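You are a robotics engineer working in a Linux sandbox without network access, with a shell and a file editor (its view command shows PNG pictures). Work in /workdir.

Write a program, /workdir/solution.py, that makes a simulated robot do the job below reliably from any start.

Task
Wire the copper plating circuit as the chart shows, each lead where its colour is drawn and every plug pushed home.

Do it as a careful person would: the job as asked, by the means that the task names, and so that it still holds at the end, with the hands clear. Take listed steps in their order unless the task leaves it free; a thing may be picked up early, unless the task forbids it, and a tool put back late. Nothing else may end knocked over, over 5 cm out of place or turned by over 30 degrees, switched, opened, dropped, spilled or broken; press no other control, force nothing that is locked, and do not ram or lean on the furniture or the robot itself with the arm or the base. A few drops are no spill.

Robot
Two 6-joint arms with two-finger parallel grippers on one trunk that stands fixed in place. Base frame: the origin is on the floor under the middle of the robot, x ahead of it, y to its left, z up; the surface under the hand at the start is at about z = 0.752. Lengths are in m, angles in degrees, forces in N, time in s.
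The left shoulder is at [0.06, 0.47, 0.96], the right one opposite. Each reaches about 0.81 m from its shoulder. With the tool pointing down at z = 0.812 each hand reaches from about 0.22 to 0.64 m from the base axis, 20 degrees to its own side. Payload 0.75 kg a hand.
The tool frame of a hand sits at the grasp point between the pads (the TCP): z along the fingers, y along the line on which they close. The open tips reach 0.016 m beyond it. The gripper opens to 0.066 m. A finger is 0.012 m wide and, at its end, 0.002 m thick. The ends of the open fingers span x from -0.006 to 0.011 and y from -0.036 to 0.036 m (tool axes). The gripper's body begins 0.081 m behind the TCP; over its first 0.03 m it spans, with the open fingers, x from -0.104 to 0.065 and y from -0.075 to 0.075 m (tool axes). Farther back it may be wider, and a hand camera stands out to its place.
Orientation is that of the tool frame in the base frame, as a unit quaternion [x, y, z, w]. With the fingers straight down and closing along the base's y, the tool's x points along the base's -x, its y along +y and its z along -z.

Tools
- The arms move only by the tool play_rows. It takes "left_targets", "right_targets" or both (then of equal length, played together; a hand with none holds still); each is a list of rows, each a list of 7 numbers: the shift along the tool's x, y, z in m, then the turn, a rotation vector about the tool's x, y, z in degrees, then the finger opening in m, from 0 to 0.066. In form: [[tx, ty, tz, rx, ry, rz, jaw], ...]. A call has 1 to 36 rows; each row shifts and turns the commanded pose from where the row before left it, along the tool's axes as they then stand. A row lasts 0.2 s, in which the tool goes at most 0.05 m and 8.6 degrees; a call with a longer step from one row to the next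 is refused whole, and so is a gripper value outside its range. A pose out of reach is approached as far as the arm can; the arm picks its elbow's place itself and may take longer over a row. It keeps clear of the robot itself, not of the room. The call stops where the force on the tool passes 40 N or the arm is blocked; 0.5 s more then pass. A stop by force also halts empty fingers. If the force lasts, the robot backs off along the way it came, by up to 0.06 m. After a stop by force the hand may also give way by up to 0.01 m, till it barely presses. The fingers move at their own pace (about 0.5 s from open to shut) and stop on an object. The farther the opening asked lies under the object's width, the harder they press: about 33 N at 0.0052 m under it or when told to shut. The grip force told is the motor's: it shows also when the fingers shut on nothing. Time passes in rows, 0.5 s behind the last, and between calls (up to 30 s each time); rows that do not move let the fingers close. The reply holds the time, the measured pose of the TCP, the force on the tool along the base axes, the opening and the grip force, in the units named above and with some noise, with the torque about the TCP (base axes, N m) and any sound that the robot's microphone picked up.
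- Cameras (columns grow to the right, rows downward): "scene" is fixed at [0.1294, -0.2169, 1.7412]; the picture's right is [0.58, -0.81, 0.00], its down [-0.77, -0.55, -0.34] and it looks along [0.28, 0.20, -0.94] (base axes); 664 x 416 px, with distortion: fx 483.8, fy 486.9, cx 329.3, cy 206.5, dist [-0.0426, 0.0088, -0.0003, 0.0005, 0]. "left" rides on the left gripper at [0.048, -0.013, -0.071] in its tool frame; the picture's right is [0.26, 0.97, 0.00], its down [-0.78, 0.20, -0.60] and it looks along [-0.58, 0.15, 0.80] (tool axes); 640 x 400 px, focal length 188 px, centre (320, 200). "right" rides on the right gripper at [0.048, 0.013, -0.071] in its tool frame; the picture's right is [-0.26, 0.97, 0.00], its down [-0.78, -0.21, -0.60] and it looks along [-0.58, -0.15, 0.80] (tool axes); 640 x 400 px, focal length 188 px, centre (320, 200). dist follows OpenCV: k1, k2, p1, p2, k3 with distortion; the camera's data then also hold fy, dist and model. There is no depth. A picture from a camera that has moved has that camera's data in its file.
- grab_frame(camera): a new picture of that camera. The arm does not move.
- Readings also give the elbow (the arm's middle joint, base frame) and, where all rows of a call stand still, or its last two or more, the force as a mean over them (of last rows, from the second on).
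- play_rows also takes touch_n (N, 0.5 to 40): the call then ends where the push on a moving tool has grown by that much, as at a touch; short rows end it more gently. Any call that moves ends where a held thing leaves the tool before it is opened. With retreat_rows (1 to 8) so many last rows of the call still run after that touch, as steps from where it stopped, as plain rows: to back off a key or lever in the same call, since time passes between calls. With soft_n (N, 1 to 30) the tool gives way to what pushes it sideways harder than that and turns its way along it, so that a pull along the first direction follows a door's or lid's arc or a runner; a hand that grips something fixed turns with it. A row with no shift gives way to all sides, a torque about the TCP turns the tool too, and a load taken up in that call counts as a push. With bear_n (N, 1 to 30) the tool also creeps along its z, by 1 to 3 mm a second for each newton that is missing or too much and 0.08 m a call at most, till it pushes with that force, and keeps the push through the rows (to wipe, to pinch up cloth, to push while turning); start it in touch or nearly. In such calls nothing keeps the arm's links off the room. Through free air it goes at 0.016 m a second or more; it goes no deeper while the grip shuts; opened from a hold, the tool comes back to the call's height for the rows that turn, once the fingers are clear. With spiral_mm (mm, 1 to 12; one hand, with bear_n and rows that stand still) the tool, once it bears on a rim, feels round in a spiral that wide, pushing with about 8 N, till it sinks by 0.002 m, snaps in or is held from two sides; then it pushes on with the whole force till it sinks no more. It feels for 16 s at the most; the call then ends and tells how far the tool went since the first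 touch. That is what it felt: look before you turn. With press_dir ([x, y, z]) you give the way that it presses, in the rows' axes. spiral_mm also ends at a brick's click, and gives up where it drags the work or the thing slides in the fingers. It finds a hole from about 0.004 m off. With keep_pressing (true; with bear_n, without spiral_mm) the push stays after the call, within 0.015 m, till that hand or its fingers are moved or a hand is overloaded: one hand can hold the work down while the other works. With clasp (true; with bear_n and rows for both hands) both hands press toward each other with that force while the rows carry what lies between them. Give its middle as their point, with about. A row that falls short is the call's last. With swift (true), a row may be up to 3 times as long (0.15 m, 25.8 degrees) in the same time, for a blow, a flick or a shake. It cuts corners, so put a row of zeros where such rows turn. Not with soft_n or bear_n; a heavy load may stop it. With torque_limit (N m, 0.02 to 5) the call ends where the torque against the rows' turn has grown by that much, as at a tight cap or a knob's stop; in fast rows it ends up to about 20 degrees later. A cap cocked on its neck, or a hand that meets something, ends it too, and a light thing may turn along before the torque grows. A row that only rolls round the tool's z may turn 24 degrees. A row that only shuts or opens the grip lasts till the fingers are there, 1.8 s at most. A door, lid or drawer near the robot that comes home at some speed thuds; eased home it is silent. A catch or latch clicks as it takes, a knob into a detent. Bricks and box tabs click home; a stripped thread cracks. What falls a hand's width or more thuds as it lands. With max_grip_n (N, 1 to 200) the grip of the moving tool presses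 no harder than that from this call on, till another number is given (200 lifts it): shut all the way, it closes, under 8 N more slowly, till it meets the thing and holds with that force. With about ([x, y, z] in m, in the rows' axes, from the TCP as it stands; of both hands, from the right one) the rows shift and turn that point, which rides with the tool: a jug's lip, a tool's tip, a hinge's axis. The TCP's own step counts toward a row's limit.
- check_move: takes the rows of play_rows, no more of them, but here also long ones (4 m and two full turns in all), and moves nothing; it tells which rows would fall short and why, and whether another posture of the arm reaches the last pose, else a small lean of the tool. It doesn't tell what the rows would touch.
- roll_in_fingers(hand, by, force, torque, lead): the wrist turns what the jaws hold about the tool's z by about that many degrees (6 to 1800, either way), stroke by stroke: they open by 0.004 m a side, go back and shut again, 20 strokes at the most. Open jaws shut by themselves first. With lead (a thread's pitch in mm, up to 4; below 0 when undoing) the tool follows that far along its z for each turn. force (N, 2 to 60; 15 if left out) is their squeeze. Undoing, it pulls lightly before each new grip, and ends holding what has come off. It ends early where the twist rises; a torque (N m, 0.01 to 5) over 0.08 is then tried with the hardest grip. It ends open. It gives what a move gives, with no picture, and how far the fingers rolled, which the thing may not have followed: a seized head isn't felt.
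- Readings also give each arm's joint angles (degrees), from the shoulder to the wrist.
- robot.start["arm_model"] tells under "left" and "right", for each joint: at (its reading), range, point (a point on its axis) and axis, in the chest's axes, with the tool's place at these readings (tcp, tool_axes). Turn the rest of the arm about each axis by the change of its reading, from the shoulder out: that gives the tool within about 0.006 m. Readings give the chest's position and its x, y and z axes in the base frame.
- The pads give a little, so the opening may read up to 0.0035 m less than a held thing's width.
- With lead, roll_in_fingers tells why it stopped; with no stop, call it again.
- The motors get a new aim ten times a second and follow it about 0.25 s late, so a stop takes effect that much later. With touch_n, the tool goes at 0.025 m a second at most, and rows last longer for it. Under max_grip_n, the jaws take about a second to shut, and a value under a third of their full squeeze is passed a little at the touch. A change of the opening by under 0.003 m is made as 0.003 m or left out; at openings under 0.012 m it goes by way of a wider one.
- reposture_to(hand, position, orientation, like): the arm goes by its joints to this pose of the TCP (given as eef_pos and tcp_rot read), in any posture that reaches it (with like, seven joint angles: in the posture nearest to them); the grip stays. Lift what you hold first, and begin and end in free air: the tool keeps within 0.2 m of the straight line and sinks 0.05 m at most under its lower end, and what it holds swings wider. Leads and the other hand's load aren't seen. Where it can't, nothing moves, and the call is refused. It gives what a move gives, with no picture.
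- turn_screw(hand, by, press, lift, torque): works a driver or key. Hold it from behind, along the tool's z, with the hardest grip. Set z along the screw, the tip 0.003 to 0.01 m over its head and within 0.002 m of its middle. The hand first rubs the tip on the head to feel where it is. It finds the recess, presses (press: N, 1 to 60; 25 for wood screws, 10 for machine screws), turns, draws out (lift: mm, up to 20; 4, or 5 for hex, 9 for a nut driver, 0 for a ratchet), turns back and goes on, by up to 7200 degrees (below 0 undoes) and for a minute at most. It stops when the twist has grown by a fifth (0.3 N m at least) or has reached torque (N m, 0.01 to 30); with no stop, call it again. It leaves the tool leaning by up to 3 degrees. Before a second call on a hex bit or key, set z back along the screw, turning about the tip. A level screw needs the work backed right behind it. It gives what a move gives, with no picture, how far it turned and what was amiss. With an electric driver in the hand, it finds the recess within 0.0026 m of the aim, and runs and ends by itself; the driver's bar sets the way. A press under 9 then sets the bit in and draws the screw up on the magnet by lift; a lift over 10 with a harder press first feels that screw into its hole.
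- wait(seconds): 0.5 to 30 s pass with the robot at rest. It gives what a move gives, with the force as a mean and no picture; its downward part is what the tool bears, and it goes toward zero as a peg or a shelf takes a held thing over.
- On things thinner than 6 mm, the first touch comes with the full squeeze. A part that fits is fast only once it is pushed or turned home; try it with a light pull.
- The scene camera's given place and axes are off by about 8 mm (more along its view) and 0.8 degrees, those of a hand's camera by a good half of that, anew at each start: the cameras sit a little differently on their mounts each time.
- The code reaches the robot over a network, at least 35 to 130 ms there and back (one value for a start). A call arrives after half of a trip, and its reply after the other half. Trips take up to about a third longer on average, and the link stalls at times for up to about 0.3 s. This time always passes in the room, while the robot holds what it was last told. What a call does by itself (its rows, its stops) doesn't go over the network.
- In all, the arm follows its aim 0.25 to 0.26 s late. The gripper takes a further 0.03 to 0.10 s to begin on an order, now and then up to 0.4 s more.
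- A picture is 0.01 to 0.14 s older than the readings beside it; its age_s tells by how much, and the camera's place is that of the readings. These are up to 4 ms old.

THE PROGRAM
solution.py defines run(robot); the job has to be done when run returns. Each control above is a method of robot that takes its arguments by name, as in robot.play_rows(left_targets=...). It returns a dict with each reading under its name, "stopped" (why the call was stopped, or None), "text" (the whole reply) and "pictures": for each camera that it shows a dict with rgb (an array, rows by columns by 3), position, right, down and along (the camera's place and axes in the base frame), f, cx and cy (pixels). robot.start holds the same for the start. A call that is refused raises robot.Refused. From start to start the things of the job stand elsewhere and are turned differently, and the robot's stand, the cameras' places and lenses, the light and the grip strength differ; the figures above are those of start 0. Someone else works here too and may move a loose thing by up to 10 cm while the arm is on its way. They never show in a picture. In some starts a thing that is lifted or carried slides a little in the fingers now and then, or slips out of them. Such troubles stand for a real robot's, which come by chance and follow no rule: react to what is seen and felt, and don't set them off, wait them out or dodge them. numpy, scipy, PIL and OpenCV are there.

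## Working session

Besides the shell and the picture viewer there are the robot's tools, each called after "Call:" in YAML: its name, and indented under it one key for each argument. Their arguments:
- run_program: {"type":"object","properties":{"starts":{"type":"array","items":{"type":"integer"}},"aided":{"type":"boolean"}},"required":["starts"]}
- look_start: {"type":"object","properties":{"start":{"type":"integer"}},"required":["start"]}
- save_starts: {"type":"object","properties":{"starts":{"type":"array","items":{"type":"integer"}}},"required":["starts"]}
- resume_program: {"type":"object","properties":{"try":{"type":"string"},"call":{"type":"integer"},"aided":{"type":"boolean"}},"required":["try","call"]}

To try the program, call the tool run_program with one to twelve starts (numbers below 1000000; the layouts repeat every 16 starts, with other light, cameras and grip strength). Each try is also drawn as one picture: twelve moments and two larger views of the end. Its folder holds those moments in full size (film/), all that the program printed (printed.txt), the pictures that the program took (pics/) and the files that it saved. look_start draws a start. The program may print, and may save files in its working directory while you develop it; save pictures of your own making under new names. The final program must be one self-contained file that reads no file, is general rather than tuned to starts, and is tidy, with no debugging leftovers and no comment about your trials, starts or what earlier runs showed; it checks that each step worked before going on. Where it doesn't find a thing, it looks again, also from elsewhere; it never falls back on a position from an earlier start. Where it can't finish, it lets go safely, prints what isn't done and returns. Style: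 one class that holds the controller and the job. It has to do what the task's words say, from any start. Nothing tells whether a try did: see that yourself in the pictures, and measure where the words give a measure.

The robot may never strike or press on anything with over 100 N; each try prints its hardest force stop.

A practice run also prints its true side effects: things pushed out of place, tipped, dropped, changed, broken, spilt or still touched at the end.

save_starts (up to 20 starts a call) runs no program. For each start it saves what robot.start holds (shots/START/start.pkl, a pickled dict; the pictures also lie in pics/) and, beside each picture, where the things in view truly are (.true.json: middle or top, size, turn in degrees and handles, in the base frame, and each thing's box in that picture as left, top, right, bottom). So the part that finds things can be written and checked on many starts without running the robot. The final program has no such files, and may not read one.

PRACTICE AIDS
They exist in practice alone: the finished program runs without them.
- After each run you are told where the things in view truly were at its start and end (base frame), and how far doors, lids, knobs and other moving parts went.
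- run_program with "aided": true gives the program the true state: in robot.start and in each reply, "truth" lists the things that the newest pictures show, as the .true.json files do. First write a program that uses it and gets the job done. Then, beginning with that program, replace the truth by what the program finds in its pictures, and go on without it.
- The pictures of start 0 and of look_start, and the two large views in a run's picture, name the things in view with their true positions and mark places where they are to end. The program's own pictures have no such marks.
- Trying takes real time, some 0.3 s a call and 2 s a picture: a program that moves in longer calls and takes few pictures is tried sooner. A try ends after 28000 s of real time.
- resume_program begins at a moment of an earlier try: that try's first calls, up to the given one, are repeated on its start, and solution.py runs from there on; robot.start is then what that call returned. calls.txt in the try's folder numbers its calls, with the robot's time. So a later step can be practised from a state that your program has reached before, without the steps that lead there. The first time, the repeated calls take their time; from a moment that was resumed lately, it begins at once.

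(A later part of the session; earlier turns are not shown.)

```bash
cd /workdir; cat dev/src/e_job.py | head -420
```

```text
# ---------------------------------------------------------------- the robot and the job

BOARD_GUESS = np.array([0.44, 0.0, 0.74])
# Spread of the unknowns of an arm: the board's pose, then each joint's offset and its change with the joint's angle.
MODEL_SPREAD = np.r_[0.03, 0.035, 0.008, 0.012, 0.012, 0.04, [2.5] * 6, [0.012] * 6]
VIEW_SPREAD = np.array([1.5 * MM] * 3 + [0.005] * 3)
# By how much friction keeps each joint behind its command when it goes up and when it goes down.
LAG_RISING = np.array([-0.15, -0.7, -0.4, -0.2, -0.15, -0.2])
LAG_FALLING = np.array([0.15, 1.8, 0.4, 0.2, 0.25, 0.2])
# Degrees by which each joint gives per newton metre.
COMPLIANCE = np.array([0.2, 0.25, 0.2, 0.55, 0.33, 0.6])
TRAVEL_HEIGHT, HANGING_HEIGHT = 0.2, 0.52
# From where the left hand looks for plugs, and mirrored the right one: x, y, z and the tool's pitch.
LOOKOUTS = ((-0.02, 0.26, 0.17, -20), (0.03, 0.3, 0.17, -5), (-0.1, 0.34, 0.15, -20), (-0.04, 0.08, 0.22, -10),
            (0.06, 0.1, 0.22, 0), (-0.13, 0.1, 0.2, -15))


class Wiring:
    def __init__(self, robot):
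        self.robot, self.reading = robot, robot.start
        self.arms = [SimpleNamespace(hand=hand, command=self.read_tool(hand), jaw=WIDE, mount=nominal_mount(hand),
                                     board=pose(np.eye(3), BOARD_GUESS), errors=np.zeros(18), covariance=np.eye(18),
                                     held=None, survey=None) for hand in SIDE]
        self.leads = [SimpleNamespace(colour=colour, sockets=sockets, seen=None, misses=[], troubles=0, astray=False,
                                      stopover=None) for colour, sockets in CHART.items()]
        self.standing, self.home = set(), set()
        self.errors = (RuntimeError, ValueError, IndexError, robot.Refused)

    # ---- where the arms truly are

    def read_tool(self, hand):
        return pose(Rotation.from_quat(self.reading[hand + '_tcp_rot']).as_matrix(), self.reading[hand + '_eef_pos'])

    def joints(self, arm):
        return inverse(arm.hand, self.read_tool(arm.hand))

    def width(self, arm):
        return self.reading[arm.hand + '_gripper_width']

    @staticmethod
    def calibration(arm, q, errors):
        """The board's pose in the base frame, and what has to be added to the joint readings q."""
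        errors, s = errors * MODEL_SPREAD, SIDE[arm.hand]
        return arm.board @ twist(errors[:6]), errors[6:12] + errors[12:] * (q - [-45 * s, 25, 90, 0, 70, -45 * s])

    def tool_at(self, arm, q, errors=None):
        board, offsets = self.calibration(arm, q, arm.errors if errors is None else errors)
        return inv(board) @ forward(arm.hand, q + offsets)

    def tool(self, arm):
        return self.tool_at(arm, self.joints(arm))

    def joints_for(self, arm, tool):
        q = inverse(arm.hand, self.calibration(arm, np.zeros(6), arm.errors)[0] @ tool)
        return q - self.calibration(arm, q, arm.errors)[1]

    def predict_camera(self, arm):
        """The camera's pose by the arm's model, its slopes over the model's unknowns, and its covariance."""
        q = self.joints(arm)
        camera = self.tool_at(arm, q) @ arm.mount
        slopes = np.stack([untwist(inv(camera) @ self.tool_at(arm, q, arm.errors + step) @ arm.mount) * 1e3
                           for step in np.eye(18) * 1e-3], 1)
        return camera, slopes, slopes @ arm.covariance @ slopes.T + np.diag(VIEW_SPREAD ** 2)

    def place_view(self, arm, view, learn=True):
        """Gives a view its camera pose; where it shows the board, the arm's model learns from it."""
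        view.camera, slopes, covariance = self.predict_camera(arm)
        fit = fit_board(view, view.camera, np.linalg.cholesky(covariance))
        view.fit, view.anchored = fit, fit is not None and fit.quality > 0.24 + 0.02 * min(fit.surprise, 6) and fit.surprise < 30
        if view.anchored:
            view.camera = view.camera @ twist(fit.twist)
            if learn:
                gain = arm.covariance @ slopes.T @ inv(covariance)
                arm.errors = arm.errors + gain @ fit.twist
                arm.covariance = arm.covariance - gain @ (covariance - fit.covariance) @ gain.T
        view.light = table_colour(view)
        return view

    def look(self, arm):
        view = make_view(self.robot.grab_frame(camera=arm.hand)['pictures'][arm.hand])
        mask_fingers(view, arm.mount, self.width(arm))
        return self.place_view(arm, view)

    def find_board(self, arm, picture):
        """Finds the camera's mount and the board in a picture, with nothing known of them; tells whether it did."""
        view = make_view(picture)
        arm.mount, _, quality = fit_mount(view, arm.hand, self.width(arm))
        mask_fingers(view, arm.mount, self.width(arm))
        scores = {}
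        for y in np.arange(-0.24, 0.17, 0.08):
            arm.board = pose(np.eye(3), BOARD_GUESS + [0, y, 0])
            if self.place_view(arm, view, learn=False).anchored and view.fit.quality > 0.35:
                scores[y] = view.fit.score
        arm.board = pose(np.eye(3), BOARD_GUESS + [0, max(scores, key=scores.get, default=0), 0])
        self.note('board', arm.hand, quality, scores)
        return bool(scores) and quality > 0.45 and self.place_view(arm, view).anchored

    # ---- moving

    def play(self, arm, commands, **options):
        """Sends the arm through commanded poses in the base frame."""
        for first in range(0, len(commands), 36):
            part = [arm.command, *commands[first:first + 36]]
            steps = [untwist(inv(before) @ after) for before, after in zip(part, part[1:])]
            rows = [[*map(float, step[:3]), *map(float, np.degrees(step[3:])), float(arm.jaw)] for step in steps]
            self.reading = self.robot.play_rows(**{arm.hand + '_targets': rows}, **options)
            arm.command = part[-1]
            if self.reading['stopped'] or 'out of reach' in self.reading['text']:
                why = self.reading['stopped'] or 'out of reach'
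                self.start_afresh(arm)
                raise RuntimeError(f'the {arm.hand} arm was stopped: {why}')

    def start_afresh(self, arm):
        """After a move that fell short, makes the commanded pose the measured one."""
        arm.command, reading = self.read_tool(arm.hand), self.reading
        if 'commanded pose is now the measured one' not in reading['text']:
            self.reading = self.robot.reposture_to(
                hand=arm.hand, position=reading[arm.hand + '_eef_pos'], orientation=reading[arm.hand + '_tcp_rot'],
                like=reading[arm.hand + '_joint angles'])

    def play_joints(self, arm, path, rest=0):
        commands = [arm.command]
        for q in path:
            last, step = commands[-1], untwist(inv(commands[-1]) @ forward(arm.hand, q))
            count = int(max(norm(step[:3]) / 0.045, np.degrees(norm(step[3:])) / 8.2)) + 1
            commands += [last @ twist(step * (i + 1) / count) for i in range(count)]
        self.play(arm, commands[1:] + commands[-1:] * rest)

    def move(self, arm, *tools, speed=0.16, rest=0):
        """Moves the true tool through poses along straight lines, leading each joint by its friction."""
        q = self.joints(arm)
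        here, path = self.tool_at(arm, q), [q]
        for tool in tools:
            start, end = path[-1], self.joints_for(arm, tool)
            count = int(max(norm(tool[:3, 3] - here[:3, 3]) / (0.2 * speed), np.abs(end - start).max() / 5.5)) + 1
            for share in (np.arange(count) + 1) / count:
                turned = self.tool_at(arm, start + (end - start) * share)[:3, :3]
                path.append(self.joints_for(arm, pose(turned, here[:3, 3] + (tool[:3, 3] - here[:3, 3]) * share)))
            here = tool
        lag, led = np.clip(q - inverse(arm.hand, arm.command), LAG_RISING - 0.4, LAG_FALLING + 0.4), []
        for before, after in zip(path, path[1:]):
            change = after - before
            full = np.where(change > 0, np.minimum(lag, LAG_RISING), np.maximum(lag, LAG_FALLING))
            lag = lag + (full - lag) * np.minimum(np.abs(change) / 0.25, 1)
            led.append(after - lag)
        self.play_joints(arm, led, rest)

    def settle(self, arm, tool, tolerance, tries=3):
        for _ in range(tries):
            if norm((self.tool(arm) - tool)[:2, 3]) > tolerance:
                self.move(arm, tool, rest=1)

    def relax(self, arm):
        """Takes the load off the hand where it stands."""
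        self.play_joints(arm, [self.joints(arm) - (LAG_RISING + LAG_FALLING) / 2], rest=1)

    def set_jaw(self, arm, width, force=200):
        arm.jaw = width
        self.play(arm, [arm.command] * 4, max_grip_n=force)

    def travel(self, arm, goal, height=TRAVEL_HEIGHT):
        """Swings the arm by its joints to a pose, climbing steeply to a safe height in between."""
        start, first, last = self.tool(arm), self.joints(arm), self.joints_for(arm, goal)
        count = int(np.abs(last - first).max() / 5) + 2
        tools = []
        for share in np.arange(1, count) / count:
            q = first + (last - first) * share
            here = self.tool_at(arm, q)[:3, 3]
            floor = min(height, *(end[2, 3] + 2 * norm(here[:2] - end[:2, 3]) for end in (start, goal)))
            while self.tool_at(arm, q)[2, 3] < floor:
                q[1] -= 0.3
            tools.append(self.tool_at(arm, q))
        self.move(arm, *tools, goal, rest=1)

    def park(self, arm):
        goal = pose(pointing(0, 0), [-0.1, 0.36 * SIDE[arm.hand], 0.28])
        if norm(self.tool(arm)[:3, 3] - goal[:3, 3]) > 0.02:
            self.travel(arm, goal)

    def take_turn(self, arm):
        for other in self.arms:
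            if other is not arm:
                self.park(other)

    # ---- planning

    def comfort(self, arm, tool, jaw, push=0, but=None):
        """How well a pose, the way down to it and a push from there suit an arm: below zero if they do not."""
        margin = min(joint_margin(self.joints_for(arm, shifted(tool, z * UP))) for z in (0, 0.06)) - 2 - 5 * push
        if margin < 0:
            return margin
        points = hand_points(arm.hand, jaw)
        room = clearance(apply(tool, points), self.standing - {but}) - 4 * MM
        trunk = (apply(forward(arm.hand, self.joints_for(arm, tool)), points)[:, ::2] - TRUNK).max(1).min()
        low, *others = sorted(np.minimum([margin / 12, room / (8 * MM), (trunk - 0.008 - 0.01 * push) / 0.025], 1))
        return low if low < 0 else low + 0.15 * sum(others)

    def plan_pick(self, arm, plug):
        """The grip angle nearest to the best one with which the arm can take a lying plug, or None."""
        for angle in range(BEST_ANGLE, 94, 4):
            if self.comfort(arm, grasp(plug.frame, angle), PICK_JAW) >= 0:
                return angle

    def plan_socket(self, arm, grip, name):
        """The best heading of the hand for a plug that stands in a socket, or None."""
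        scores = {yaw: self.comfort(arm, upright_frame(SOCKETS[name], yaw) @ inv(grip), RELEASE_JAW, 1, name)
                  for yaw in range(-70, 71, 5)}
        return max((yaw for yaw in scores if scores[yaw] >= 0), key=lambda yaw: scores[yaw] - abs(yaw) / 200, default=None)

    def reaches(self, arm, name, angle=BEST_ANGLE + 3):
        return self.plan_socket(arm, grip_frame(angle), name) is not None

    def distance(self, arm, name):
        return norm(apply(arm.board, SOCKETS[name]) - shoulder(arm.hand))

    def plan_rest(self, arm):
        """A bare place on the table, near to where the held plug lay, from which it can be taken with the best grip."""
        side, taken = SIDE[arm.hand], arm.held.lead.seen
        spots = np.mgrid[-0.16:0.041:0.02, 0.21:0.371:0.02, -20:61:10].reshape(3, -1).T * [1, side, side]
        frames = [plug_frame(np.array([x, y, RADIUS]), turn('z', yaw) @ [-1, 0, 0]) for x, y, yaw in spots]
        cost = (norm(spots[:, :2] - taken.place[:2], axis=1) + 0.3 * MM * np.abs(spots[:, 2] - 15 * side)
                + 2 * clutter(arm.survey, plug_mask(arm.survey, taken), frames, (-55, 20), 24))
        for height, frame in ((height, frames[i]) for height in (0, 0.03) for i in np.argsort(cost)):
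            if (self.comfort(arm, grasp(frame, BEST_ANGLE), CLOSE_JAW) > 0.6
                    and self.comfort(arm, shifted(frame, height * UP) @ inv(arm.held.frame), PICK_JAW) >= 0):
                return shifted(frame, height * UP)
        raise RuntimeError('there is no place to lay the plug down')

    def plan_landing(self, arm):
        """A bare place beside the board for the plug at the other end of the held lead."""
        side = SIDE[arm.hand]
        spots = np.mgrid[-0.11:0.011:0.01, 0.22:0.341:0.01, :1].reshape(3, -1).T * [1, side, 0]
        covered = clutter(arm.survey, lead_mask(arm.survey, arm.held.lead.colour),
                          [plug_frame(spot, np.array([-1.0, 0, 0])) for spot in spots], (-60, 30), 32)
        return spots[(norm(spots - [-0.07, 0.25 * side, 0], axis=1) + 1.5 * covered).argmin()]

    def easy_pose(self, arm, place):
        """The steepest tool pose at a place high up that leaves the joints some room."""
        tools = [pose(pointing(-yaw * SIDE[arm.hand], pitch), place) for pitch in range(30, 81, 5) for yaw in (10, 25, 40)]
        return max(tools, key=lambda tool: min(joint_margin(self.joints_for(arm, tool)), 15))

    # ---- finding and picking up

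    def look_out(self, arm, x, y, z, pitch):
        self.take_turn(arm)
        arm.jaw, tool = WIDE, pose(pointing(0, pitch), [x, y * SIDE[arm.hand], z])
        while self.joints_for(arm, tool)[2] < JOINT_LOW[2] + 15:
            tool = shifted(tool, [-0.01, 0.01 * SIDE[arm.hand], 0])
        self.travel(arm, tool)
        view = self.look(arm)
        if y > 0.2:
            arm.survey = view
        return view

    def find_plug(self, lead, names):
        """The handiest loose plug of a lead and an arm that can take it to one of these sockets, or None."""
        arms = sorted(self.arms, key=lambda arm: -SIDE[arm.hand] * lead.seen.place[1] if lead.seen else 0)
        takers = [arm for arm in arms if any(self.reaches(arm, name) for name in names)]
        for arm, lookout in [(arm, lookout) for arm in arms for lookout in LOOKOUTS]:
            view, choices = self.look_out(arm, *lookout), []
            for plug in find_plugs(view, lead.colour):
                misses = sum(norm(plug.place - place) < 0.02 for place in lead.misses)
                crowd = clutter(view, plug_mask(view, plug), [plug.frame], (-30, 0), 16)[0]
                self.note('seen', plug, misses, '%.2f' % crowd)
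                choices += [(angle + 400 * crowd + 40 * misses + 100 * abs(plug.place[1]) + 100 * (taker is not arm), taker, plug)
                            for taker in takers if misses < 2 and (angle := self.plan_pick(taker, plug))]
            if choices:
                _, taker, lead.seen = min(choices, key=lambda choice: choice[0])
                return taker
        return None

    def sight(self, arm, colour, frame):
        """The lying plug that is at this frame or has moved a little along its cord, or None."""
        view = self.look(arm)
        plugs = [fit_lying(view, colour, frame[:3, 3], frame[:3, 0]), *find_plugs(view, colour)]
        self.note('hover', *plugs)
        moves = [norm(apply(inv(frame), plug.place) * [0.5, 1, 1]) for plug in plugs]
        scores = [(plug.likeness + plug.quality - 20 * move, plug) for plug, move in zip(plugs, moves)
                  if plug.sure and move < 0.018 and plug.axis @ frame[:3, 0] > 0.7]
        return max(scores, key=lambda score: score[0])[1] if scores else None

    def pick_up(self, arm, lead):
        plug, arm.jaw = lead.seen, PICK_JAW
        self.take_turn(arm)
        for height in (0.07, 0.025):
            angle = self.plan_pick(arm, plug)
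            if angle is None:
                raise RuntimeError('there is no room to take the plug')
            self.travel(arm, shifted(grasp(plug.frame, angle), height * UP), 0.12)
            plug = self.sight(arm, lead.colour, plug.frame)
            if plug is None:
                raise RuntimeError('the plug is not where it was')
        arm.jaw, tool = CLOSE_JAW, grasp(plug.frame, angle)
        self.move(arm, shifted(tool, 14 * MM * UP), speed=0.05, rest=2)
        self.settle(arm, shifted(tool, 14 * MM * UP), 2 * MM)
        self.move(arm, shifted(tool, 6 * MM * UP), speed=0.05, rest=1)
        self.move(arm, tool, speed=0.05, rest=1)
        self.take(arm, lead, plug.frame, angle)

    def take(self, arm, lead, frame, angle):
        """Grips and lifts the plug that lies between the fingers, following it first if its cord has shifted it."""
        plug = self.sight(arm, lead.colour, frame)
        if plug and norm(plug.place - frame[:3, 3]) > 4 * MM:
            frame = plug.frame
            if self.comfort(arm, grasp(frame, angle), CLOSE_JAW) > -0.3:
                self.move(arm, grasp(frame, angle), speed=0.05, rest=1)
        self.grip(arm, lead, frame)
        self.move(arm, shifted(self.tool(arm), 0.06 * UP), rest=1)
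        self.measure_grip(arm)

    def holds(self, arm):
        return abs(self.width(arm) - HELD_WIDTH) < MM

    def grip(self, arm, lead, frame):
        """Shuts the fingers on a plug, which they centre and line up."""
        frame = inv(self.tool(arm)) @ frame
        self.note('aside', frame[1, 3:])
        self.set_jaw(arm, 0)
        if not self.holds(arm):
            raise RuntimeError('the fingers did not get the plug')
        frame = plug_frame(frame[:3, 3] * [1, 0, 1], unit(frame[:3, 0] * [1, 0, 1]), SIDEWAYS)
        arm.held = SimpleNamespace(lead=lead, frame=frame, views=[], socket=None)
        self.note('expected', arm.held)

    def measure_grip(self, arm):
        """Looks where the plug sits in the fingers; tells whether it has slid."""
        if not self.holds(arm):
            raise RuntimeError('the plug has slipped out')
        held, colour, view = arm.held, arm.held.lead.colour, self.look(arm)
        view = SimpleNamespace(**{**vars(view), 'camera': arm.mount, 'free': np.ones_like(view.free)})
        mask_fingers(view, arm.mount, self.width(arm), margin=0)
        held.views.append(view)
        kept = fit_held(held.views, colour, held.frame)
        fresh = max((fit_held([view], colour, frame) for frame in slid_frames(view, colour, held.frame)),
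                    key=lambda plug: plug.quality)
        slid = fresh.quality > kept.quality + (0.08 if held.views[1:] else 0.04) and norm((fresh.place - kept.place)[:2]) > MM
        plug, held.views = (fresh, [view]) if slid else (kept, held.views)
        held.frame, held.quality = plug_frame(plug.place, plug.axis, SIDEWAYS), plug.quality
        self.note('held', held, 'SLID' if slid else '', '%.2f %.2f' % (kept.quality, fresh.quality))
        if plug.quality < 0.25:
            raise RuntimeError('the plug is not to be seen in the fingers')
        return slid

    def lower(self, arm, frame):
        """Brings the held plug down onto the table."""
        tool = frame @ inv(arm.held.frame)
        self.travel(arm, shifted(tool, 0.05 * UP), 0.07 if self.tool(arm)[2, 3] < 0.1 else TRAVEL_HEIGHT)
        self.move(arm, tool, speed=0.06, rest=1)

    def mend_grip(self, arm):
        """Lays the plug down, leans the hand to the best angle with the fingers just clear of it, and takes it again."""
        lead, frame = arm.held.lead, self.plan_rest(arm)
        self.lower(arm, frame)
        arm.held = None
        self.set_jaw(arm, CLOSE_JAW - 2 * MM)
        self.move(arm, grasp(frame, BEST_ANGLE), rest=1)
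        self.take(arm, lead, frame, BEST_ANGLE)

    def suit_grip(self, arm, names):
        """Mends the grip till it suits the first of these sockets, else another one; gives that socket."""
        for mends_left in (2, 1, 0):
            grips = [arm.held.frame] + [pivoted(arm.held.frame, 3)] * (mends_left == 2)
            for name in names[:1] if mends_left == 2 else names:
                if (grip_angle(arm.held.frame) < MOST_ANGLE + 6 * (mends_left < 2)
                        and all(self.plan_socket(arm, grip, name) is not None for grip in grips)):
                    return name
            if mends_left:
                self.mend_grip(arm)
        raise RuntimeError('no grip on the plug suits its socket')

    def hang_out(self, arm):
        """Lifts the held plug till its lead hangs clear of all else, and lays the other plug beside the board."""
        side, spot = SIDE[arm.hand], self.plan_landing(arm)
        self.note('landing', spot)
        x, y, _ = self.tool(arm)[:3, 3]
        self.move(arm, *(self.easy_pose(arm, place) for place in (
            [x / 2, (y + 0.26 * side) / 2, 0.27], [0.03, 0.26 * side, 0.4], [0.01, 0.26 * side, HANGING_HEIGHT])), rest=2)
        spot = spot - 0.05 * unit(self.easy_pose(arm, spot + HANGING_HEIGHT * UP)[:3, 2] * [1, 1, 0])
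        self.move(arm, self.easy_pose(arm, spot + HANGING_HEIGHT * UP), speed=0.08, rest=8)
        self.move(arm, *(self.easy_pose(arm, spot + [ahead, 0, z])
                         for ahead, z in ((0, 0.45), (0.02, 0.4), (0.08, 0.34), (0.13, 0.27))), speed=0.08)
        arm.held.lead.astray, arm.held.lead.misses = False, []

    def regrip(self, lead, names, angles):
        """Takes hold of the plug that stands in the first of these sockets, with an arm that reaches them all."""
        arms = sorted(self.arms, key=lambda arm: sum(self.distance(arm, name) for name in names))
        for arm, angle in [(arm, angle) for angle in angles for arm in arms]:
            if all(self.reaches(arm, name, angle) for name in names):
                break
        else:
            raise RuntimeError('no arm reaches ' + ' and '.join(names))
        self.take_turn(arm)
        name, grip = names[0], grip_frame(angle)
        arm.jaw, yaw = PICK_JAW, self.plan_socket(arm, grip, name)
        tool = upright_frame(SOCKETS[name] + 8 * MM * UP, yaw) @ inv(grip)
        for back, up in ((0.04, 0.04), (0.03, 0.005)):
            self.travel(arm, shifted(tool, up * UP - back * tool[:3, 2]))
            plug = fit_standing(self.look(arm), lead.colour, SOCKETS[name])
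            self.note('standing', plug)
        if not plug.sure:
            self.vacate(name)
            lead.astray = True
            raise RuntimeError(f'the plug is no longer in {name}')
        tool = upright_frame(plug.place, yaw) @ inv(grip)
        self.move(arm, tool, speed=0.05, rest=1)
        self.settle(arm, tool, 1.5 * MM)
        self.grip(arm, lead, plug.frame)
        arm.held.socket = name
        return arm

    def vacate(self, name):
        self.standing.discard(name)
        self.home.discard(name)

    def unplug(self, lead, names):
        """Draws the plug out of the first of these sockets, with an arm that reaches them all."""
        arm = self.regrip(lead, names, (52, 45))
        self.home.discard(names[0])
        self.move(arm, shifted(self.tool(arm), 0.045 * UP), speed=0.04, rest=1)
```

```bash
cd /workdir; sed -n 420,660p dev/src/e_job.py
```

```text
        self.move(arm, shifted(self.tool(arm), 0.045 * UP), speed=0.04, rest=1)
        self.measure_grip(arm)
        self.vacate(names[0])
        arm.held.socket = None
        return arm

    # ---- plugging in

    def tip(self, arm):
        return apply(self.tool(arm) @ arm.held.frame, [PIN, 0, 0])

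    def over(self, arm, tip, yaw):
        """The tool pose that holds the plug upright with its tip at a point."""
        return upright_frame(tip + PIN * UP, yaw) @ inv(arm.held.frame)

    def bear_down(self, arm, line, stride, sunk, sway=0):
        """One step of a push along the vertical through the tool pose `line`; gives how far the hand sank.

        The command follows the hand by what it sank in the step before and spends the rest of the stride on force.
        With a sway, a rotation vector, the plug is also tilted about its pin.
        """
        q, tool, point = self.joints(arm), self.tool(arm), apply(arm.held.frame, [PIN, 0, 0])
        level = shifted(line, (tool[2, 3] - line[2, 3]) * UP)
        pivot = pose(np.eye(3), apply(level, point) + 5 * MM * UP)
        level = pivot @ twist(np.r_[0, 0, 0, np.ones(3) * sway]) @ inv(pivot) @ level
        aligned = self.joints_for(arm, level)
        sink = (self.joints_for(arm, shifted(level, -MM * UP)) - aligned) / MM
        lever = np.array([apply(forward(arm.hand, q + step) - forward(arm.hand, q), point)[2]
                          for step in np.eye(6) * 0.01]) * 100
        bend = -COMPLIANCE * lever / (COMPLIANCE @ lever ** 2)
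        self.play_joints(arm, [inverse(arm.hand, arm.command) + sink * sunk + bend * (stride - sunk)
                               + (0.8 if np.any(sway) else 0.5) * (aligned - q)])
        self.note('press', self.tip(arm) - min(SOCKETS.values(), key=lambda p: norm(p - self.tip(arm))), np.degrees(untwist(self.tool(arm) @ inv(line))[3:]))
        return np.clip(tool[2, 3] - self.tool(arm)[2, 3], 0, 5 * MM)

    def load(self, arm):
        return self.reading[arm.hand + '_ft_force'][2]

    def press(self, arm, line, floor, force):
        """Pushes the plug straight down till its tip is at the floor or it rests with that force."""
        sunk = 0
        for _ in range(15):
            sunk = self.bear_down(arm, line, 3.5 * MM, sunk)
            if self.tip(arm)[2] < floor or (self.load(arm) > force and sunk < 0.5 * MM):
                return

    def rock_home(self, arm, floor):
        """Pushes the plug down its socket, rocking it a little where it binds; tells whether it snapped in."""
        line, sunk, rocks = self.tool(arm), 0, 0
        while rocks < 18 and self.tip(arm)[2] > floor:
            sway = np.sin(2.1 * rocks) * line[:3, 1] + 0.6 * np.sin(1.2 * rocks) * np.cross(line[:3, 1], UP)
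            stride = np.clip(min(15 + rocks, 25) - self.load(arm), -2, 4) * 1.5 * MM
            sunk = self.bear_down(arm, line, stride + sunk / 2, sunk, sway * np.radians(min(1.4 + 0.12 * rocks, 3)))
            if 'snap' in self.reading['text']:
                return True
            rocks += rocks > 0 or self.load(arm) > 11
        return False

    def find_hole(self, arm, socket, yaw):
        """Sets the tip down, each time where the hole is most likely to be, until it sinks in."""
        spots = np.mgrid[-6:6.1:0.5, -6:6.1:0.5, 0:1].reshape(3, -1).T * MM
        along = unit((self.tip(arm) - (self.tool(arm) @ arm.mount)[:3, 3]) * [1, 1, 0])
        prior = np.exp(-0.5 * (((spots @ along + MM) / (1.3 * MM)) ** 2 + (spots @ np.cross(along, UP) / MM) ** 2)) + 0.003
        reach, likely, rim = np.exp(-0.5 * (norm(spots[:, None] - spots, axis=2) / MM) ** 2), prior, 0
        for count in range(1, 17):
            aim = socket + spots[(reach @ likely).argmax()]
            for height in (6 * MM, 2 * MM):
                self.move(arm, self.over(arm, aim + height * UP, yaw), speed=0.03)
            self.note('peck', aim - socket, self.tip(arm) - socket)
            self.press(arm, self.over(arm, aim, yaw), socket[2] - 4 * MM, 6.5)
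            if -4 * MM < (self.tip(arm) - socket)[2] < rim - 1.3 * MM:
                self.press(arm, self.tool(arm), socket[2] - 4 * MM, 11)
            tip = self.tip(arm) - socket
            self.note('pecked', tip)
            if tip[2] < -4 * MM:
                return
            rim += (tip[2] - rim) / 2
            likely = likely * (1 - 0.9 * np.exp(-(norm(spots[:, :2] - tip[:2], axis=1) / (1.4 * MM)) ** 4))
            self.move(arm, shifted(self.tool(arm), 12 * MM * UP), speed=0.05, rest=1)
            if count % 4 == 0 or tip[2] > 3 * MM or not self.holds(arm):
                arm.held.views = []
                likely = prior if self.measure_grip(arm) else prior * (likely / prior) ** 0.6
        raise RuntimeError('the pin did not find the hole')

    def stand_in(self, arm, name):
        """Carries the held plug to a socket and gets its pin into the hole."""
        arm.held.views, arm.held.socket = [], None
        for height in (45 * MM, 26 * MM, 12 * MM):
            yaw = self.plan_socket(arm, arm.held.frame, name)
            if yaw is None:
                raise RuntimeError(f'the grip on the plug does not suit {name}')
            self.travel(arm, self.over(arm, SOCKETS[name] + height * UP, yaw))
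            self.measure_grip(arm)
        self.find_hole(arm, SOCKETS[name], yaw)
        arm.held.socket = name
        self.standing.add(name)

    def let_go(self, arm):
        """Leaves the plug where it is and draws the hand back."""
        self.relax(arm)
        self.set_jaw(arm, RELEASE_JAW)
        arm.held, tool = None, self.tool(arm)
        self.move(arm, shifted(tool, -0.035 * tool[:3, 2] + 0.01 * UP), speed=0.08, rest=1)

    def push_in(self, arm, name, fully=True):
        """Pushes the plug down its socket, lets go and looks whether it is home."""
        colour, depth = arm.held.lead.colour, 2 * PIN if fully and is_firm(arm.held.frame) else 7 * MM
        snapped = self.rock_home(arm, SOCKETS[name][2] - depth)
        self.let_go(arm)
        plug = fit_standing(self.look(arm), colour, SOCKETS[name])
        self.note('standing', snapped, plug)
        if snapped or (plug.sure and plug.gap < 1.5 * MM):
            self.home.add(name)

    # ---- the job

    def fetch(self, lead, empty):
        """Gets hold of a plug for an empty socket. A plug that cannot be got is fished out by the lead's other end."""
        placed = [name for name in lead.sockets if name in self.standing]
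        arm = None if placed and lead.troubles >= 3 else self.find_plug(lead, empty)
        if arm:
            lead.misses.append(lead.seen.place)
            self.pick_up(arm, lead)
            lead.misses.pop()
        elif placed:
            lead.troubles, lead.astray = 0, True
            arm = self.unplug(lead, placed + empty)
        else:
            lead.misses = []
            raise RuntimeError('no plug was found within reach')
        return arm

    def next_step(self, lead):
        """Gets one of a lead's plugs a step nearer to home.

        The first plug goes to the socket that is farther from its arm. Where that is too far, it stops over in the
        nearer one, and the other arm takes it on from there.
        """
        empty = [name for name in lead.sockets if name not in self.standing]
        loose = [name for name in lead.sockets if name in self.standing - self.home]
        if lead.stopover in loose and empty and lead.troubles < 2:
            arm, name = self.unplug(lead, loose + empty), empty[0]
            lead.stopover = None
        elif loose:
            return self.push_in(self.regrip(lead, loose[:1], (40, 47, 54)), loose[0])
        else:
            arm = self.fetch(lead, empty)
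            empty = sorted(set(lead.sockets) - self.standing, key=lambda name: -self.distance(arm, name))
            name = self.suit_grip(arm, [name for name in empty if self.reaches(arm, name)])
            others = [other.colour for other in self.leads if other is not lead and not set(other.sockets) <= self.home]
            if len(empty) == 2 and (lead.astray or touching(arm.survey, lead.colour, others) > 45):
                self.hang_out(arm)
            lead.stopover = name if name != empty[0] else None
        self.stand_in(arm, name)
        self.push_in(arm, name, fully=name != lead.stopover)

    def put_back(self, arm):
        if arm.held and not self.holds(arm):
            arm.held.lead.astray = True
        elif arm.held and not arm.held.socket:
            self.move(arm, shifted(self.tool(arm), 0.03 * UP), speed=0.05)
            self.lower(arm, shifted(self.plan_rest(arm), 2 * MM * UP))

    def draw_back(self, arm):
        if arm.jaw < RELEASE_JAW:
            self.let_go(arm)
        if self.tool(arm)[2, 3] < 0.12:
            self.move(arm, shifted(self.tool(arm), 0.04 * UP), speed=0.08)

    def attempt(self, step, subject, name):
        """Takes a step; tells whether it worked, and prints why if it did not."""
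        try:
            step(subject)
            return True
        except self.errors as trouble:
            print(f'{name}: {trouble}')
            return False

    def wire_lead(self, lead):
        """Works on a lead till it is done or troublesome. After a trouble, a carried plug goes back onto the table."""
        failures = 0
        for _ in range(9):
            if set(lead.sockets) <= self.home or failures > 3:
                return
            if self.attempt(self.next_step, lead, f'{lead.colour} lead'):
                lead.troubles = 0
            else:
                lead.troubles, failures = lead.troubles + 1, failures + 1
                for arm in self.arms:
                    for step in (self.put_back, self.draw_back):
                        self.attempt(step, arm, f'{arm.hand} arm')

    def get_bearings(self, arm):
        picture = self.robot.start['pictures'][arm.hand]
        for x, y in ((-0.1, 0.05), (-0.1, -0.1), (-0.02, 0.15), (-0.15, 0.1), (-0.02, -0.05)):
            if self.find_board(arm, picture):
                return
            self.take_turn(arm)
            self.travel(arm, pose(pointing(0, 0), [x, y * SIDE[arm.hand], 0.28]))
            picture = self.robot.grab_frame(camera=arm.hand)['pictures'][arm.hand]
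        raise RuntimeError('the board was not found')

    def survey(self, arm):
        view = self.look_out(arm, *LOOKOUTS[0])
        for lead in self.leads:
            lead.seen = next(iter(find_plugs(view, lead.colour)), lead.seen)

    def inspect(self, arm):
        """Looks over the board; a plug that does not seem to be home loses that mark."""
        self.take_turn(arm)
        arm.jaw = WIDE
        self.travel(arm, pose(pointing(0, 30), [-0.15, 0.08 * SIDE[arm.hand], 0.18]), 0.25)
        view = self.look(arm)
        for lead in self.leads:
            for name in set(lead.sockets) & self.home:
                plug = fit_standing(view, lead.colour, SOCKETS[name])
                self.note('inspect', name, plug)
                if view.anchored and plug.shown > 0.95 and (plug.quality < 0.2 or (plug.sure and plug.gap > 4.5 * MM)):
                    self.home.discard(name)

    def start(self):
        return all(self.attempt(step, arm, f'{arm.hand} arm') for step in (self.get_bearings, self.survey)
                   for arm in self.arms[::-1])

    def wire(self):
        for _ in range(4 if self.start() else 0):
            for lead in self.leads:
                self.wire_lead(lead)
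            for arm in self.arms[::-1]:
                self.attempt(self.inspect, arm, f'{arm.hand} arm')
            if self.home == set(SOCKETS):
                break
        for arm in self.arms:
            self.attempt(self.park, arm, f'{arm.hand} arm')
        missing = [name for name in SOCKETS if name not in self.home]
        print('Not done, no plug is home in: ' + ', '.join(missing) if missing else 'All eight plugs are home.')
```

```bash
cd /workdir; cat dev/src/a_geometry.py dev/src/d_plan.py; cat dev/dbg.py
```

```text
"""Wires the copper plating circuit with the robot's two arms.

The job is planned in the board's frame: its origin lies on the table under the middle of the board, x points away from
the robot, y to the left and z up. Lengths are in metres, joint angles in degrees.
"""
from types import SimpleNamespace

import cv2
import numpy as np
from numpy.linalg import inv, norm
from scipy.ndimage import median_filter
from scipy.spatial.transform import Rotation

MM = 0.001
UP = np.array([0.0, 0.0, 1.0])

# The board and what is mounted on it: x from, x to, y from, y to, z from, z to.
BLOCKS = {name: np.reshape(span, (3, 2)).T * MM for name, span in dict(
    board=(-149.8, 149.8, -165.3, 165.3, 4.0, 13.6),
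    supply=(24.9, 134.9, 15.9, 144.7, 13.6, 84.0),
    ammeter=(25.3, 134.6, -140.0, -25.4, 13.6, 58.0),
    lid=(-114.9, -39.2, 22.0, 138.3, 55.5, 76.9),
    tank=(-111.9, -42.2, 25.0, 135.3, 13.6, 55.5),
    load=(-114.4, -39.7, -140.6, -25.2, 13.6, 49.0),
    dial=(79.4, 118.4, -127.8, -38.2, 58.0, 58.2)).items()}
# Their colours, top and sides.
PAINT = dict(table=((150, 153, 160),) * 2, board=((170, 128, 88), (110, 78, 50)), supply=((55, 88, 108), (36, 60, 74)),
             ammeter=((52, 52, 58), (28, 27, 29)), lid=((230, 233, 235), (160, 160, 160)), tank=((85, 100, 88),) * 2,
             load=((45, 112, 78), (26, 70, 46)), dial=((232, 235, 235),) * 2)
COLOURS = dict(red=(205, 55, 55), yellow=(225, 200, 60), blue=(60, 100, 210), black=(42, 42, 46))
SOCKETS = {name: np.array(place) * MM for name, place in {
    'supply -': (47.4, 110.2, 84.0), 'supply +': (47.4, 51.7, 84.0),
    'ammeter +': (47.4, -53.8, 58.0), 'ammeter -': (47.4, -111.9, 58.0),
    'cathode': (-92.8, 110.2, 76.9), 'anode': (-92.8, 51.7, 76.9),
    'load out': (-92.8, -53.8, 49.0), 'load in': (-92.8, -111.9, 49.0)}.items()}
SOCKET_COLOURS = dict(zip(SOCKETS, ('black', 'red', 'red', 'black', 'black', 'red', 'blue', 'yellow')))
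SOCKET_RADIUS = 9.6 * MM
# The sockets that each lead joins, in the order of work, which leaves the hands the most room.
CHART = dict(red=('supply +', 'ammeter +'), yellow=('ammeter -', 'load in'), blue=('anode', 'load out'),
             black=('supply -', 'cathode'))

# A plug's place is the middle of its body's front face; its axis points from there along the pin.
PIN, BODY, RADIUS = 17 * MM, 30 * MM, 6.5 * MM

SIDE = dict(left=1, right=-1)
UPPER_ARM, FOREARM, HAND = np.array([0.0596, 0.0, 0.3]), 0.3, 0.1998
JOINT_LOW = np.array([-170, -95, 18, -165, 12, -168])
JOINT_HIGH = np.array([170, 65, 160, 165, 121, 168])
WIDE = 0.066
# Corners of a finger in the tool frame, with y counted from its pad.
FINGER = {name: np.array(place) * MM for name, place in dict(
    A=(8.5, 0.7, 16.3), B=(-1.2, 0.2, 14.7), C=(-25.6, 6.8, -53.5), M=(18.8, 25.2, -36.6), F=(19.3, 5.6, -40),
    N=(24.3, 27.6, -43.7), O=(22.2, 26.8, -57.7), Q=(25.4, 6.3, -46.8), G=(21.8, 7.7, -58), H=(18.6, 7.7, -59.5),
    I=(18.5, 26.8, -59.3), J=(18, 7.9, -71.5), K=(18.2, 27, -71.3), P=(-18.7, 7.8, -60), R=(-18.7, 7.8, -90)).items()}


# ---------------------------------------------------------------- poses and kinematics

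def unit(v):
    return v / (norm(v, axis=-1, keepdims=True) + 1e-12)


def pose(rotation, position):
    frame = np.eye(4)
    frame[:3, :3], frame[:3, 3] = rotation, position
    return frame


def apply(frame, points):
    return np.asarray(points) @ frame[:3, :3].T + frame[:3, 3]


def shifted(frame, by):
    return pose(frame[:3, :3], frame[:3, 3] + by)


def twist(v):
    return pose(Rotation.from_rotvec(v[3:]).as_matrix(), v[:3])


def untwist(frame):
    return np.r_[frame[:3, 3], Rotation.from_matrix(frame[:3, :3]).as_rotvec()]


def turn(axis, degrees):
    c, s = np.cos(np.radians(degrees)), np.sin(np.radians(degrees))
    return np.array({'x': [[1, 0, 0], [0, c, -s], [0, s, c]], 'y': [[c, 0, s], [0, 1, 0], [-s, 0, c]],
                     'z': [[c, -s, 0], [s, c, 0], [0, 0, 1]]}[axis])


def pointing(yaw, pitch):
    """The tool pointing down, then tilted away from the robot by pitch and turned about the vertical by yaw."""
    return turn('z', yaw) @ turn('y', 180 - pitch)


def shoulder(hand):
    return np.array([0.06, 0.47 * SIDE[hand], 0.96])


def forward(hand, q):
    """The tool's pose in the base frame at the joint angles q."""
    upper = turn('z', q[0]) @ turn('y', q[1])
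    fore = upper @ turn('y', q[2])
    tool = fore @ turn('z', q[3]) @ turn('y', q[4]) @ turn('z', q[5])
    return pose(tool, shoulder(hand) + upper @ UPPER_ARM + FOREARM * fore[:, 2] + HAND * tool[:, 2])


def inverse(hand, tool):
    """The elbow-up joint angles for a tool pose in the base frame; out of reach the arm is stretched toward it."""
    wrist = tool[:3, 3] - HAND * tool[:3, 2] - shoulder(hand)
    upper, bend = norm(UPPER_ARM), np.arctan2(UPPER_ARM[0], UPPER_ARM[2])
    elbow = np.arccos(np.clip((wrist @ wrist - upper ** 2 - FOREARM ** 2) / (2 * upper * FOREARM), -1, 1))
    lift = np.arctan2(norm(wrist[:2]), wrist[2]) - np.arctan2(FOREARM * np.sin(elbow), upper + FOREARM * np.cos(elbow))
    q = np.degrees([np.arctan2(wrist[1], wrist[0]), lift - bend, elbow + bend])
    m = (turn('z', q[0]) @ turn('y', q[1] + q[2])).T @ tool[:3, :3]
    return np.r_[q, np.degrees([np.arctan2(m[1, 2], m[0, 2]), np.arccos(np.clip(m[2, 2], -1, 1)),
                                np.arctan2(m[2, 1], -m[2, 0])])]


def joint_margin(q):
    return min((q - JOINT_LOW).min(), (JOINT_HIGH - q).min())


def nominal_mount(hand):
    s = SIDE[hand]
    axes = np.array([[0.2563 * s, 0.9666, 0], [-0.7760, 0.2058 * s, -0.5962], [-0.5763, 0.1528 * s, 0.8028]]).T
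    return pose(Rotation.from_matrix(axes).as_matrix(), [0.048, -0.0126 * s, -0.0712])


def finger_points(names, width, side):
    return (np.array([FINGER[name] for name in names]) + [0, width / 2, 0]) * [1, side, 1]


# ---------------------------------------------------------------- room for the hand

GRIP_POINT, GRIP_BACK = np.array([2.0, 0.0, 11.5]) * MM, 17 * MM
SIDEWAYS = np.array([0.0, 1.0, 0.0])
BEST_ANGLE, MOST_ANGLE = 53, 66
PICK_JAW, RELEASE_JAW, CLOSE_JAW, HELD_WIDTH = 0.034, 0.028, 0.023, 0.0123
# The hand keeps out of the chart behind the board and of the equipment to the right of the leads.
KEEP_OUT = np.array([[(0.19, -0.33, 0), (1, 0.33, 0.06)], [(0.22, -0.33, 0), (1, 0.33, 0.3)],
                     [(-0.17, -1, 0), (0.25, -0.405, 0.045)], [(-0.17, -1, 0), (0.25, -0.44, 0.08)]])
# The front and the top of the robot's trunk, in the base frame.
TRUNK = np.array([0.17, 0.838])


def box_points(low, high):
    """Points on the faces of a box that is given in millimetres."""
    lines = [np.linspace(a, b, int((b - a) / 13) + 2) for a, b in zip(low, high)]
    points = np.stack(np.meshgrid(*lines), -1).reshape(-1, 3)
    return points[((points == low) | (points == high)).any(1)] * MM


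HAND_POINTS = np.concatenate([box_points((-19, -75, -101), (19, 75, -71)), box_points((-104, -22, -135), (-30, 22, -96)),
                              box_points((-30, -30, -230), (30, 30, -101))])
CAMERA_POINTS = box_points((30, -24, -92), (65, 0, -66))


def hand_points(hand, width):
    edges = [finger_points(edge, width, side) for side in (-1, 1) for edge in ('AM', 'BC', 'AF', 'CI', 'MN', 'NK', 'CP')]
    fingers = [a + (b - a) * share for a, b in edges for share in (0.25, 0.5, 0.75, 1)]
    return np.concatenate([HAND_POINTS, CAMERA_POINTS * [1, SIDE[hand], 1], fingers])


def clearance(points, standing):
    """The least distance from the points to the board, the plugs that stand in the given sockets and the table."""
    plugs = [SOCKETS[name] + np.array([(-7, -7, 0), (7, 7, 48)]) * MM for name in standing]
    boxes = np.array([*BLOCKS.values(), *KEEP_OUT, *plugs])
    gaps = np.maximum(boxes[:, 0] - points[:, None], points[:, None] - boxes[:, 1])
    return min((norm(np.maximum(gaps, 0), axis=2) + np.minimum(gaps.max(2), 0)).min(), points[:, 2].min())


def grip_frame(angle):
    """A plug's frame in the tool frame, when its pin stands at this angle to the fingers."""
    axis = turn('y', angle) @ UP
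    return plug_frame(GRIP_POINT + axis * GRIP_BACK, axis, SIDEWAYS)


def grasp(frame, angle):
    """The tool pose that takes a lying plug at this angle."""
    return shifted(plug_frame(frame[:3, 3], frame[:3, 0]) @ inv(grip_frame(angle)), 0.5 * MM * UP)


def pivoted(frame, degrees):
    """A held plug's frame after it has turned between the pads."""
    return pose(turn('y', degrees), GRIP_POINT) @ shifted(frame, -GRIP_POINT)


def grip_angle(frame):
    return np.degrees(np.arctan2(frame[0, 0], frame[2, 0]))


def upright_frame(place, yaw):
    return plug_frame(place, -UP, turn('z', yaw) @ SIDEWAYS)


def is_firm(frame):
    """Whether a plug at this frame has enough of its body between the pads to be pushed."""
    along, _, across = apply(inv(frame), GRIP_POINT)
    return -25 * MM < along < -9 * MM and abs(across) < 6 * MM
import sys,pickle,time,glob; sys.path.insert(0,'/workdir/dev')
from job import *
np.set_printoptions(precision=1,suppress=True,linewidth=200)
def mm(v): return np.round(np.asarray(v)*1000,1)
class Tap:
    def __init__(s,robot): s.r=robot;s.start=robot.start;s.Refused=robot.Refused;s.n=0;s.pic=None
    def __getattr__(s,name):
        def call(**kw):
            s.n+=1;o=getattr(s.r,name)(**kw)
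            if name=='grab_frame': s.pic=o['pictures'][kw['camera']];s.truth=o.get('truth')
            return o
        return call
class Debug(Wiring):
    verbose=True
    def __init__(s,robot):
        super().__init__(Tap(robot));s.views=[];s.hist=[]
    def note(s,*w):
        out=[]
        for x in w:
            if isinstance(x,SimpleNamespace) and hasattr(x,'place'): x=show(x)+(' gap %.1f'%(x.gap*1e3) if hasattr(x,'gap') else '')
            elif isinstance(x,SimpleNamespace):
                a=x.frame[:3,0];x='%s %s ang %.1f lean %.1f q %.2f'%(x.lead.colour,mm(x.frame[:3,3]),np.degrees(np.arctan2(a[0],a[2])),np.degrees(a[1]),getattr(x,'quality',0))
            elif isinstance(x,np.ndarray) and not(w[0]=='press' and x is w[-1]): x=mm(x)
            out.append(x)
        if w[0] in('press','peck'):
            h=s.hist[-1];r=h['r'];out+=['lag',h['q']-h['qc'],'F',r[h['hand']+'_ft_force'],r[h['hand']+'_gripper_width']]
        print('  *',*out)
    def attempt(s,step,*a):
        def go(x):
            try: step(x)
            except (ValueError,IndexError): import traceback;print('Error',traceback.format_exc());raise
        return super().attempt(go,*a)
    def bear_down(s,*a,**k):
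        v,s.verbose=s.verbose,False
        try: return super().bear_down(*a,**k)
        finally: s.verbose=v
    def next_step(s,colour):
        s.checkpoint(colour.colour);return super().next_step(colour)
    def checkpoint(s,name):
        print('CHECKPOINT',name,s.robot.n)
        pickle.dump({k:v for k,v in vars(s).items() if k not in('robot','views','hist','reading','errors') and not callable(v)},open('state_%d.pkl'%s.robot.n,'wb'))
    def play(s,arm,commands,**kw):
        err=None
        try: super().play(arm,commands,**kw)
        except RuntimeError as e: err=e
        ok=err is None;h=arm.hand;r=s.reading
        s.hist.append(dict(n=s.robot.n,hand=h,command=arm.command,q=s.joints(arm),qc=inverse(h,arm.command),tool=s.tool(arm),r={k:v for k,v in r.items() if k not in('pictures','truth')}))
        extra=[l for l in r['text'].split('\n') if not l.startswith(('left_','right_','chest','clock')) and 'joints allow' not in l]
        if s.verbose or extra or not ok: print('#%d'%s.robot.n,h,len(commands),'t',r['clock'],'at',mm(s.tool(arm)[:3,3]),'lag',np.round(s.joints(arm)-inverse(h,arm.command),1),'F',r[h+'_ft_force'],'w',r[h+'_gripper_width'],r[h+'_finger_force'],kw or '',r['stopped'] or '',extra or '')
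        if err: raise err
    def move(s,arm,*tools,**kw):
        ok=super().move(arm,*tools,**kw)
        if s.verbose>1: print('     miss',mm(s.tool(arm)[:3,3]-tools[-1][:3,3]),np.degrees(untwist(s.tool(arm)@inv(tools[-1]))[3:]),'q',np.round(s.joints(arm)))
        return ok
    def look(s,arm,*a,**k):
        v=super().look(arm,*a,**k);f=v.fit
        print('#%d'%s.robot.n,'look',len(s.views),arm.hand,v.anchored,f and 'q %.2f n %d s %.1f %s %s'%(f.quality,f.count,f.surprise,mm(f.twist[:3]),np.degrees(f.twist[3:])))
        v.index=len(s.views);v.tool=v.camera@inv(arm.mount)
        if s.robot.truth:
            B=s.calibration(arm,np.zeros(6),arm.errors)[0][:3,3];B=np.array([.4185 if B[0]<.443 else .4685,round(B[1]/.05)*.05,.74])
            near=[t for t in s.robot.truth if 'plug' in t['name'] and norm(np.array(t['centre'])-B-v.tool[:3,3])<.09]
            print('       truth',' | '.join('%s %s yaw %d tilt %d'%(t['name'][:3],mm(np.array(t['centre'])-B),t['yaw']+90,t['tilt']) for t in near),'; tool pitch %.1f'%np.degrees(np.arccos(-v.tool[2,2])),
               ('held centre %s'%mm(apply(v.tool@arm.held.frame,[-.0115,0,0])) if arm.held else ''))
        s.views.append(dict(pic=s.robot.pic,truth=s.robot.truth,hand=arm.hand,camera=v.camera,mount=arm.mount,width=s.width(arm),call=s.robot.n,anchored=v.anchored,held=arm.held and dict(colour=arm.held.lead.colour,frame=arm.held.frame),standing=set(s.standing),model=s.tool(arm)))
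        return v
    def save(s): pickle.dump(s.views,open('views.pkl','wb'));pickle.dump(s.hist,open('hist.pkl','wb'))
def restore(d):
    v=make_view(d['pic']);v.camera=d['camera'];v.tool=d['camera']@inv(d['mount']);mask_fingers(v,d['mount'],d['width']);v.light=table_colour(v);return v
def show(p):
    if not hasattr(p,'quality'): return str(p)
    return '%s %s yaw %.1f pitch %.1f q %.2f sh %.2f like %.2f'%(p.colour,mm(p.place),np.degrees(np.arctan2(-p.axis[1],-p.axis[0])),np.degrees(np.arcsin(p.axis[2])),p.quality,p.shown,getattr(p,'likeness',0))

def harness(robot,resume=None,go=None):
    import traceback,builtins
    out=sys.stdout;sys.stdout=open('log.txt','w');c=Debug(robot);t=time.time()
    try:
        if resume:
            vars(c).update(pickle.load(open(glob.glob('/workdir/runs/%s/state_%d.pkl'%resume)[0],'rb')));c.robot.n=resume[1];c.start=lambda:True
        (go or Debug.wire)(c)
    except Exception as e: print(traceback.format_exc());out.write('CRASH '+repr(e)[:150])
    finally:
        vars(c).pop('start',None);c.save();sys.stdout.close();sys.stdout=out
        L=open('log.txt').read().split('\n')
        print(' home %d, calls %d, clock %.0f, real %.0f'%(len(c.home),c.robot.n,c.reading['clock'],time.time()-t),[l[:70] for l in L if ' lead: ' in l or ' arm: ' in l][:5])
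```

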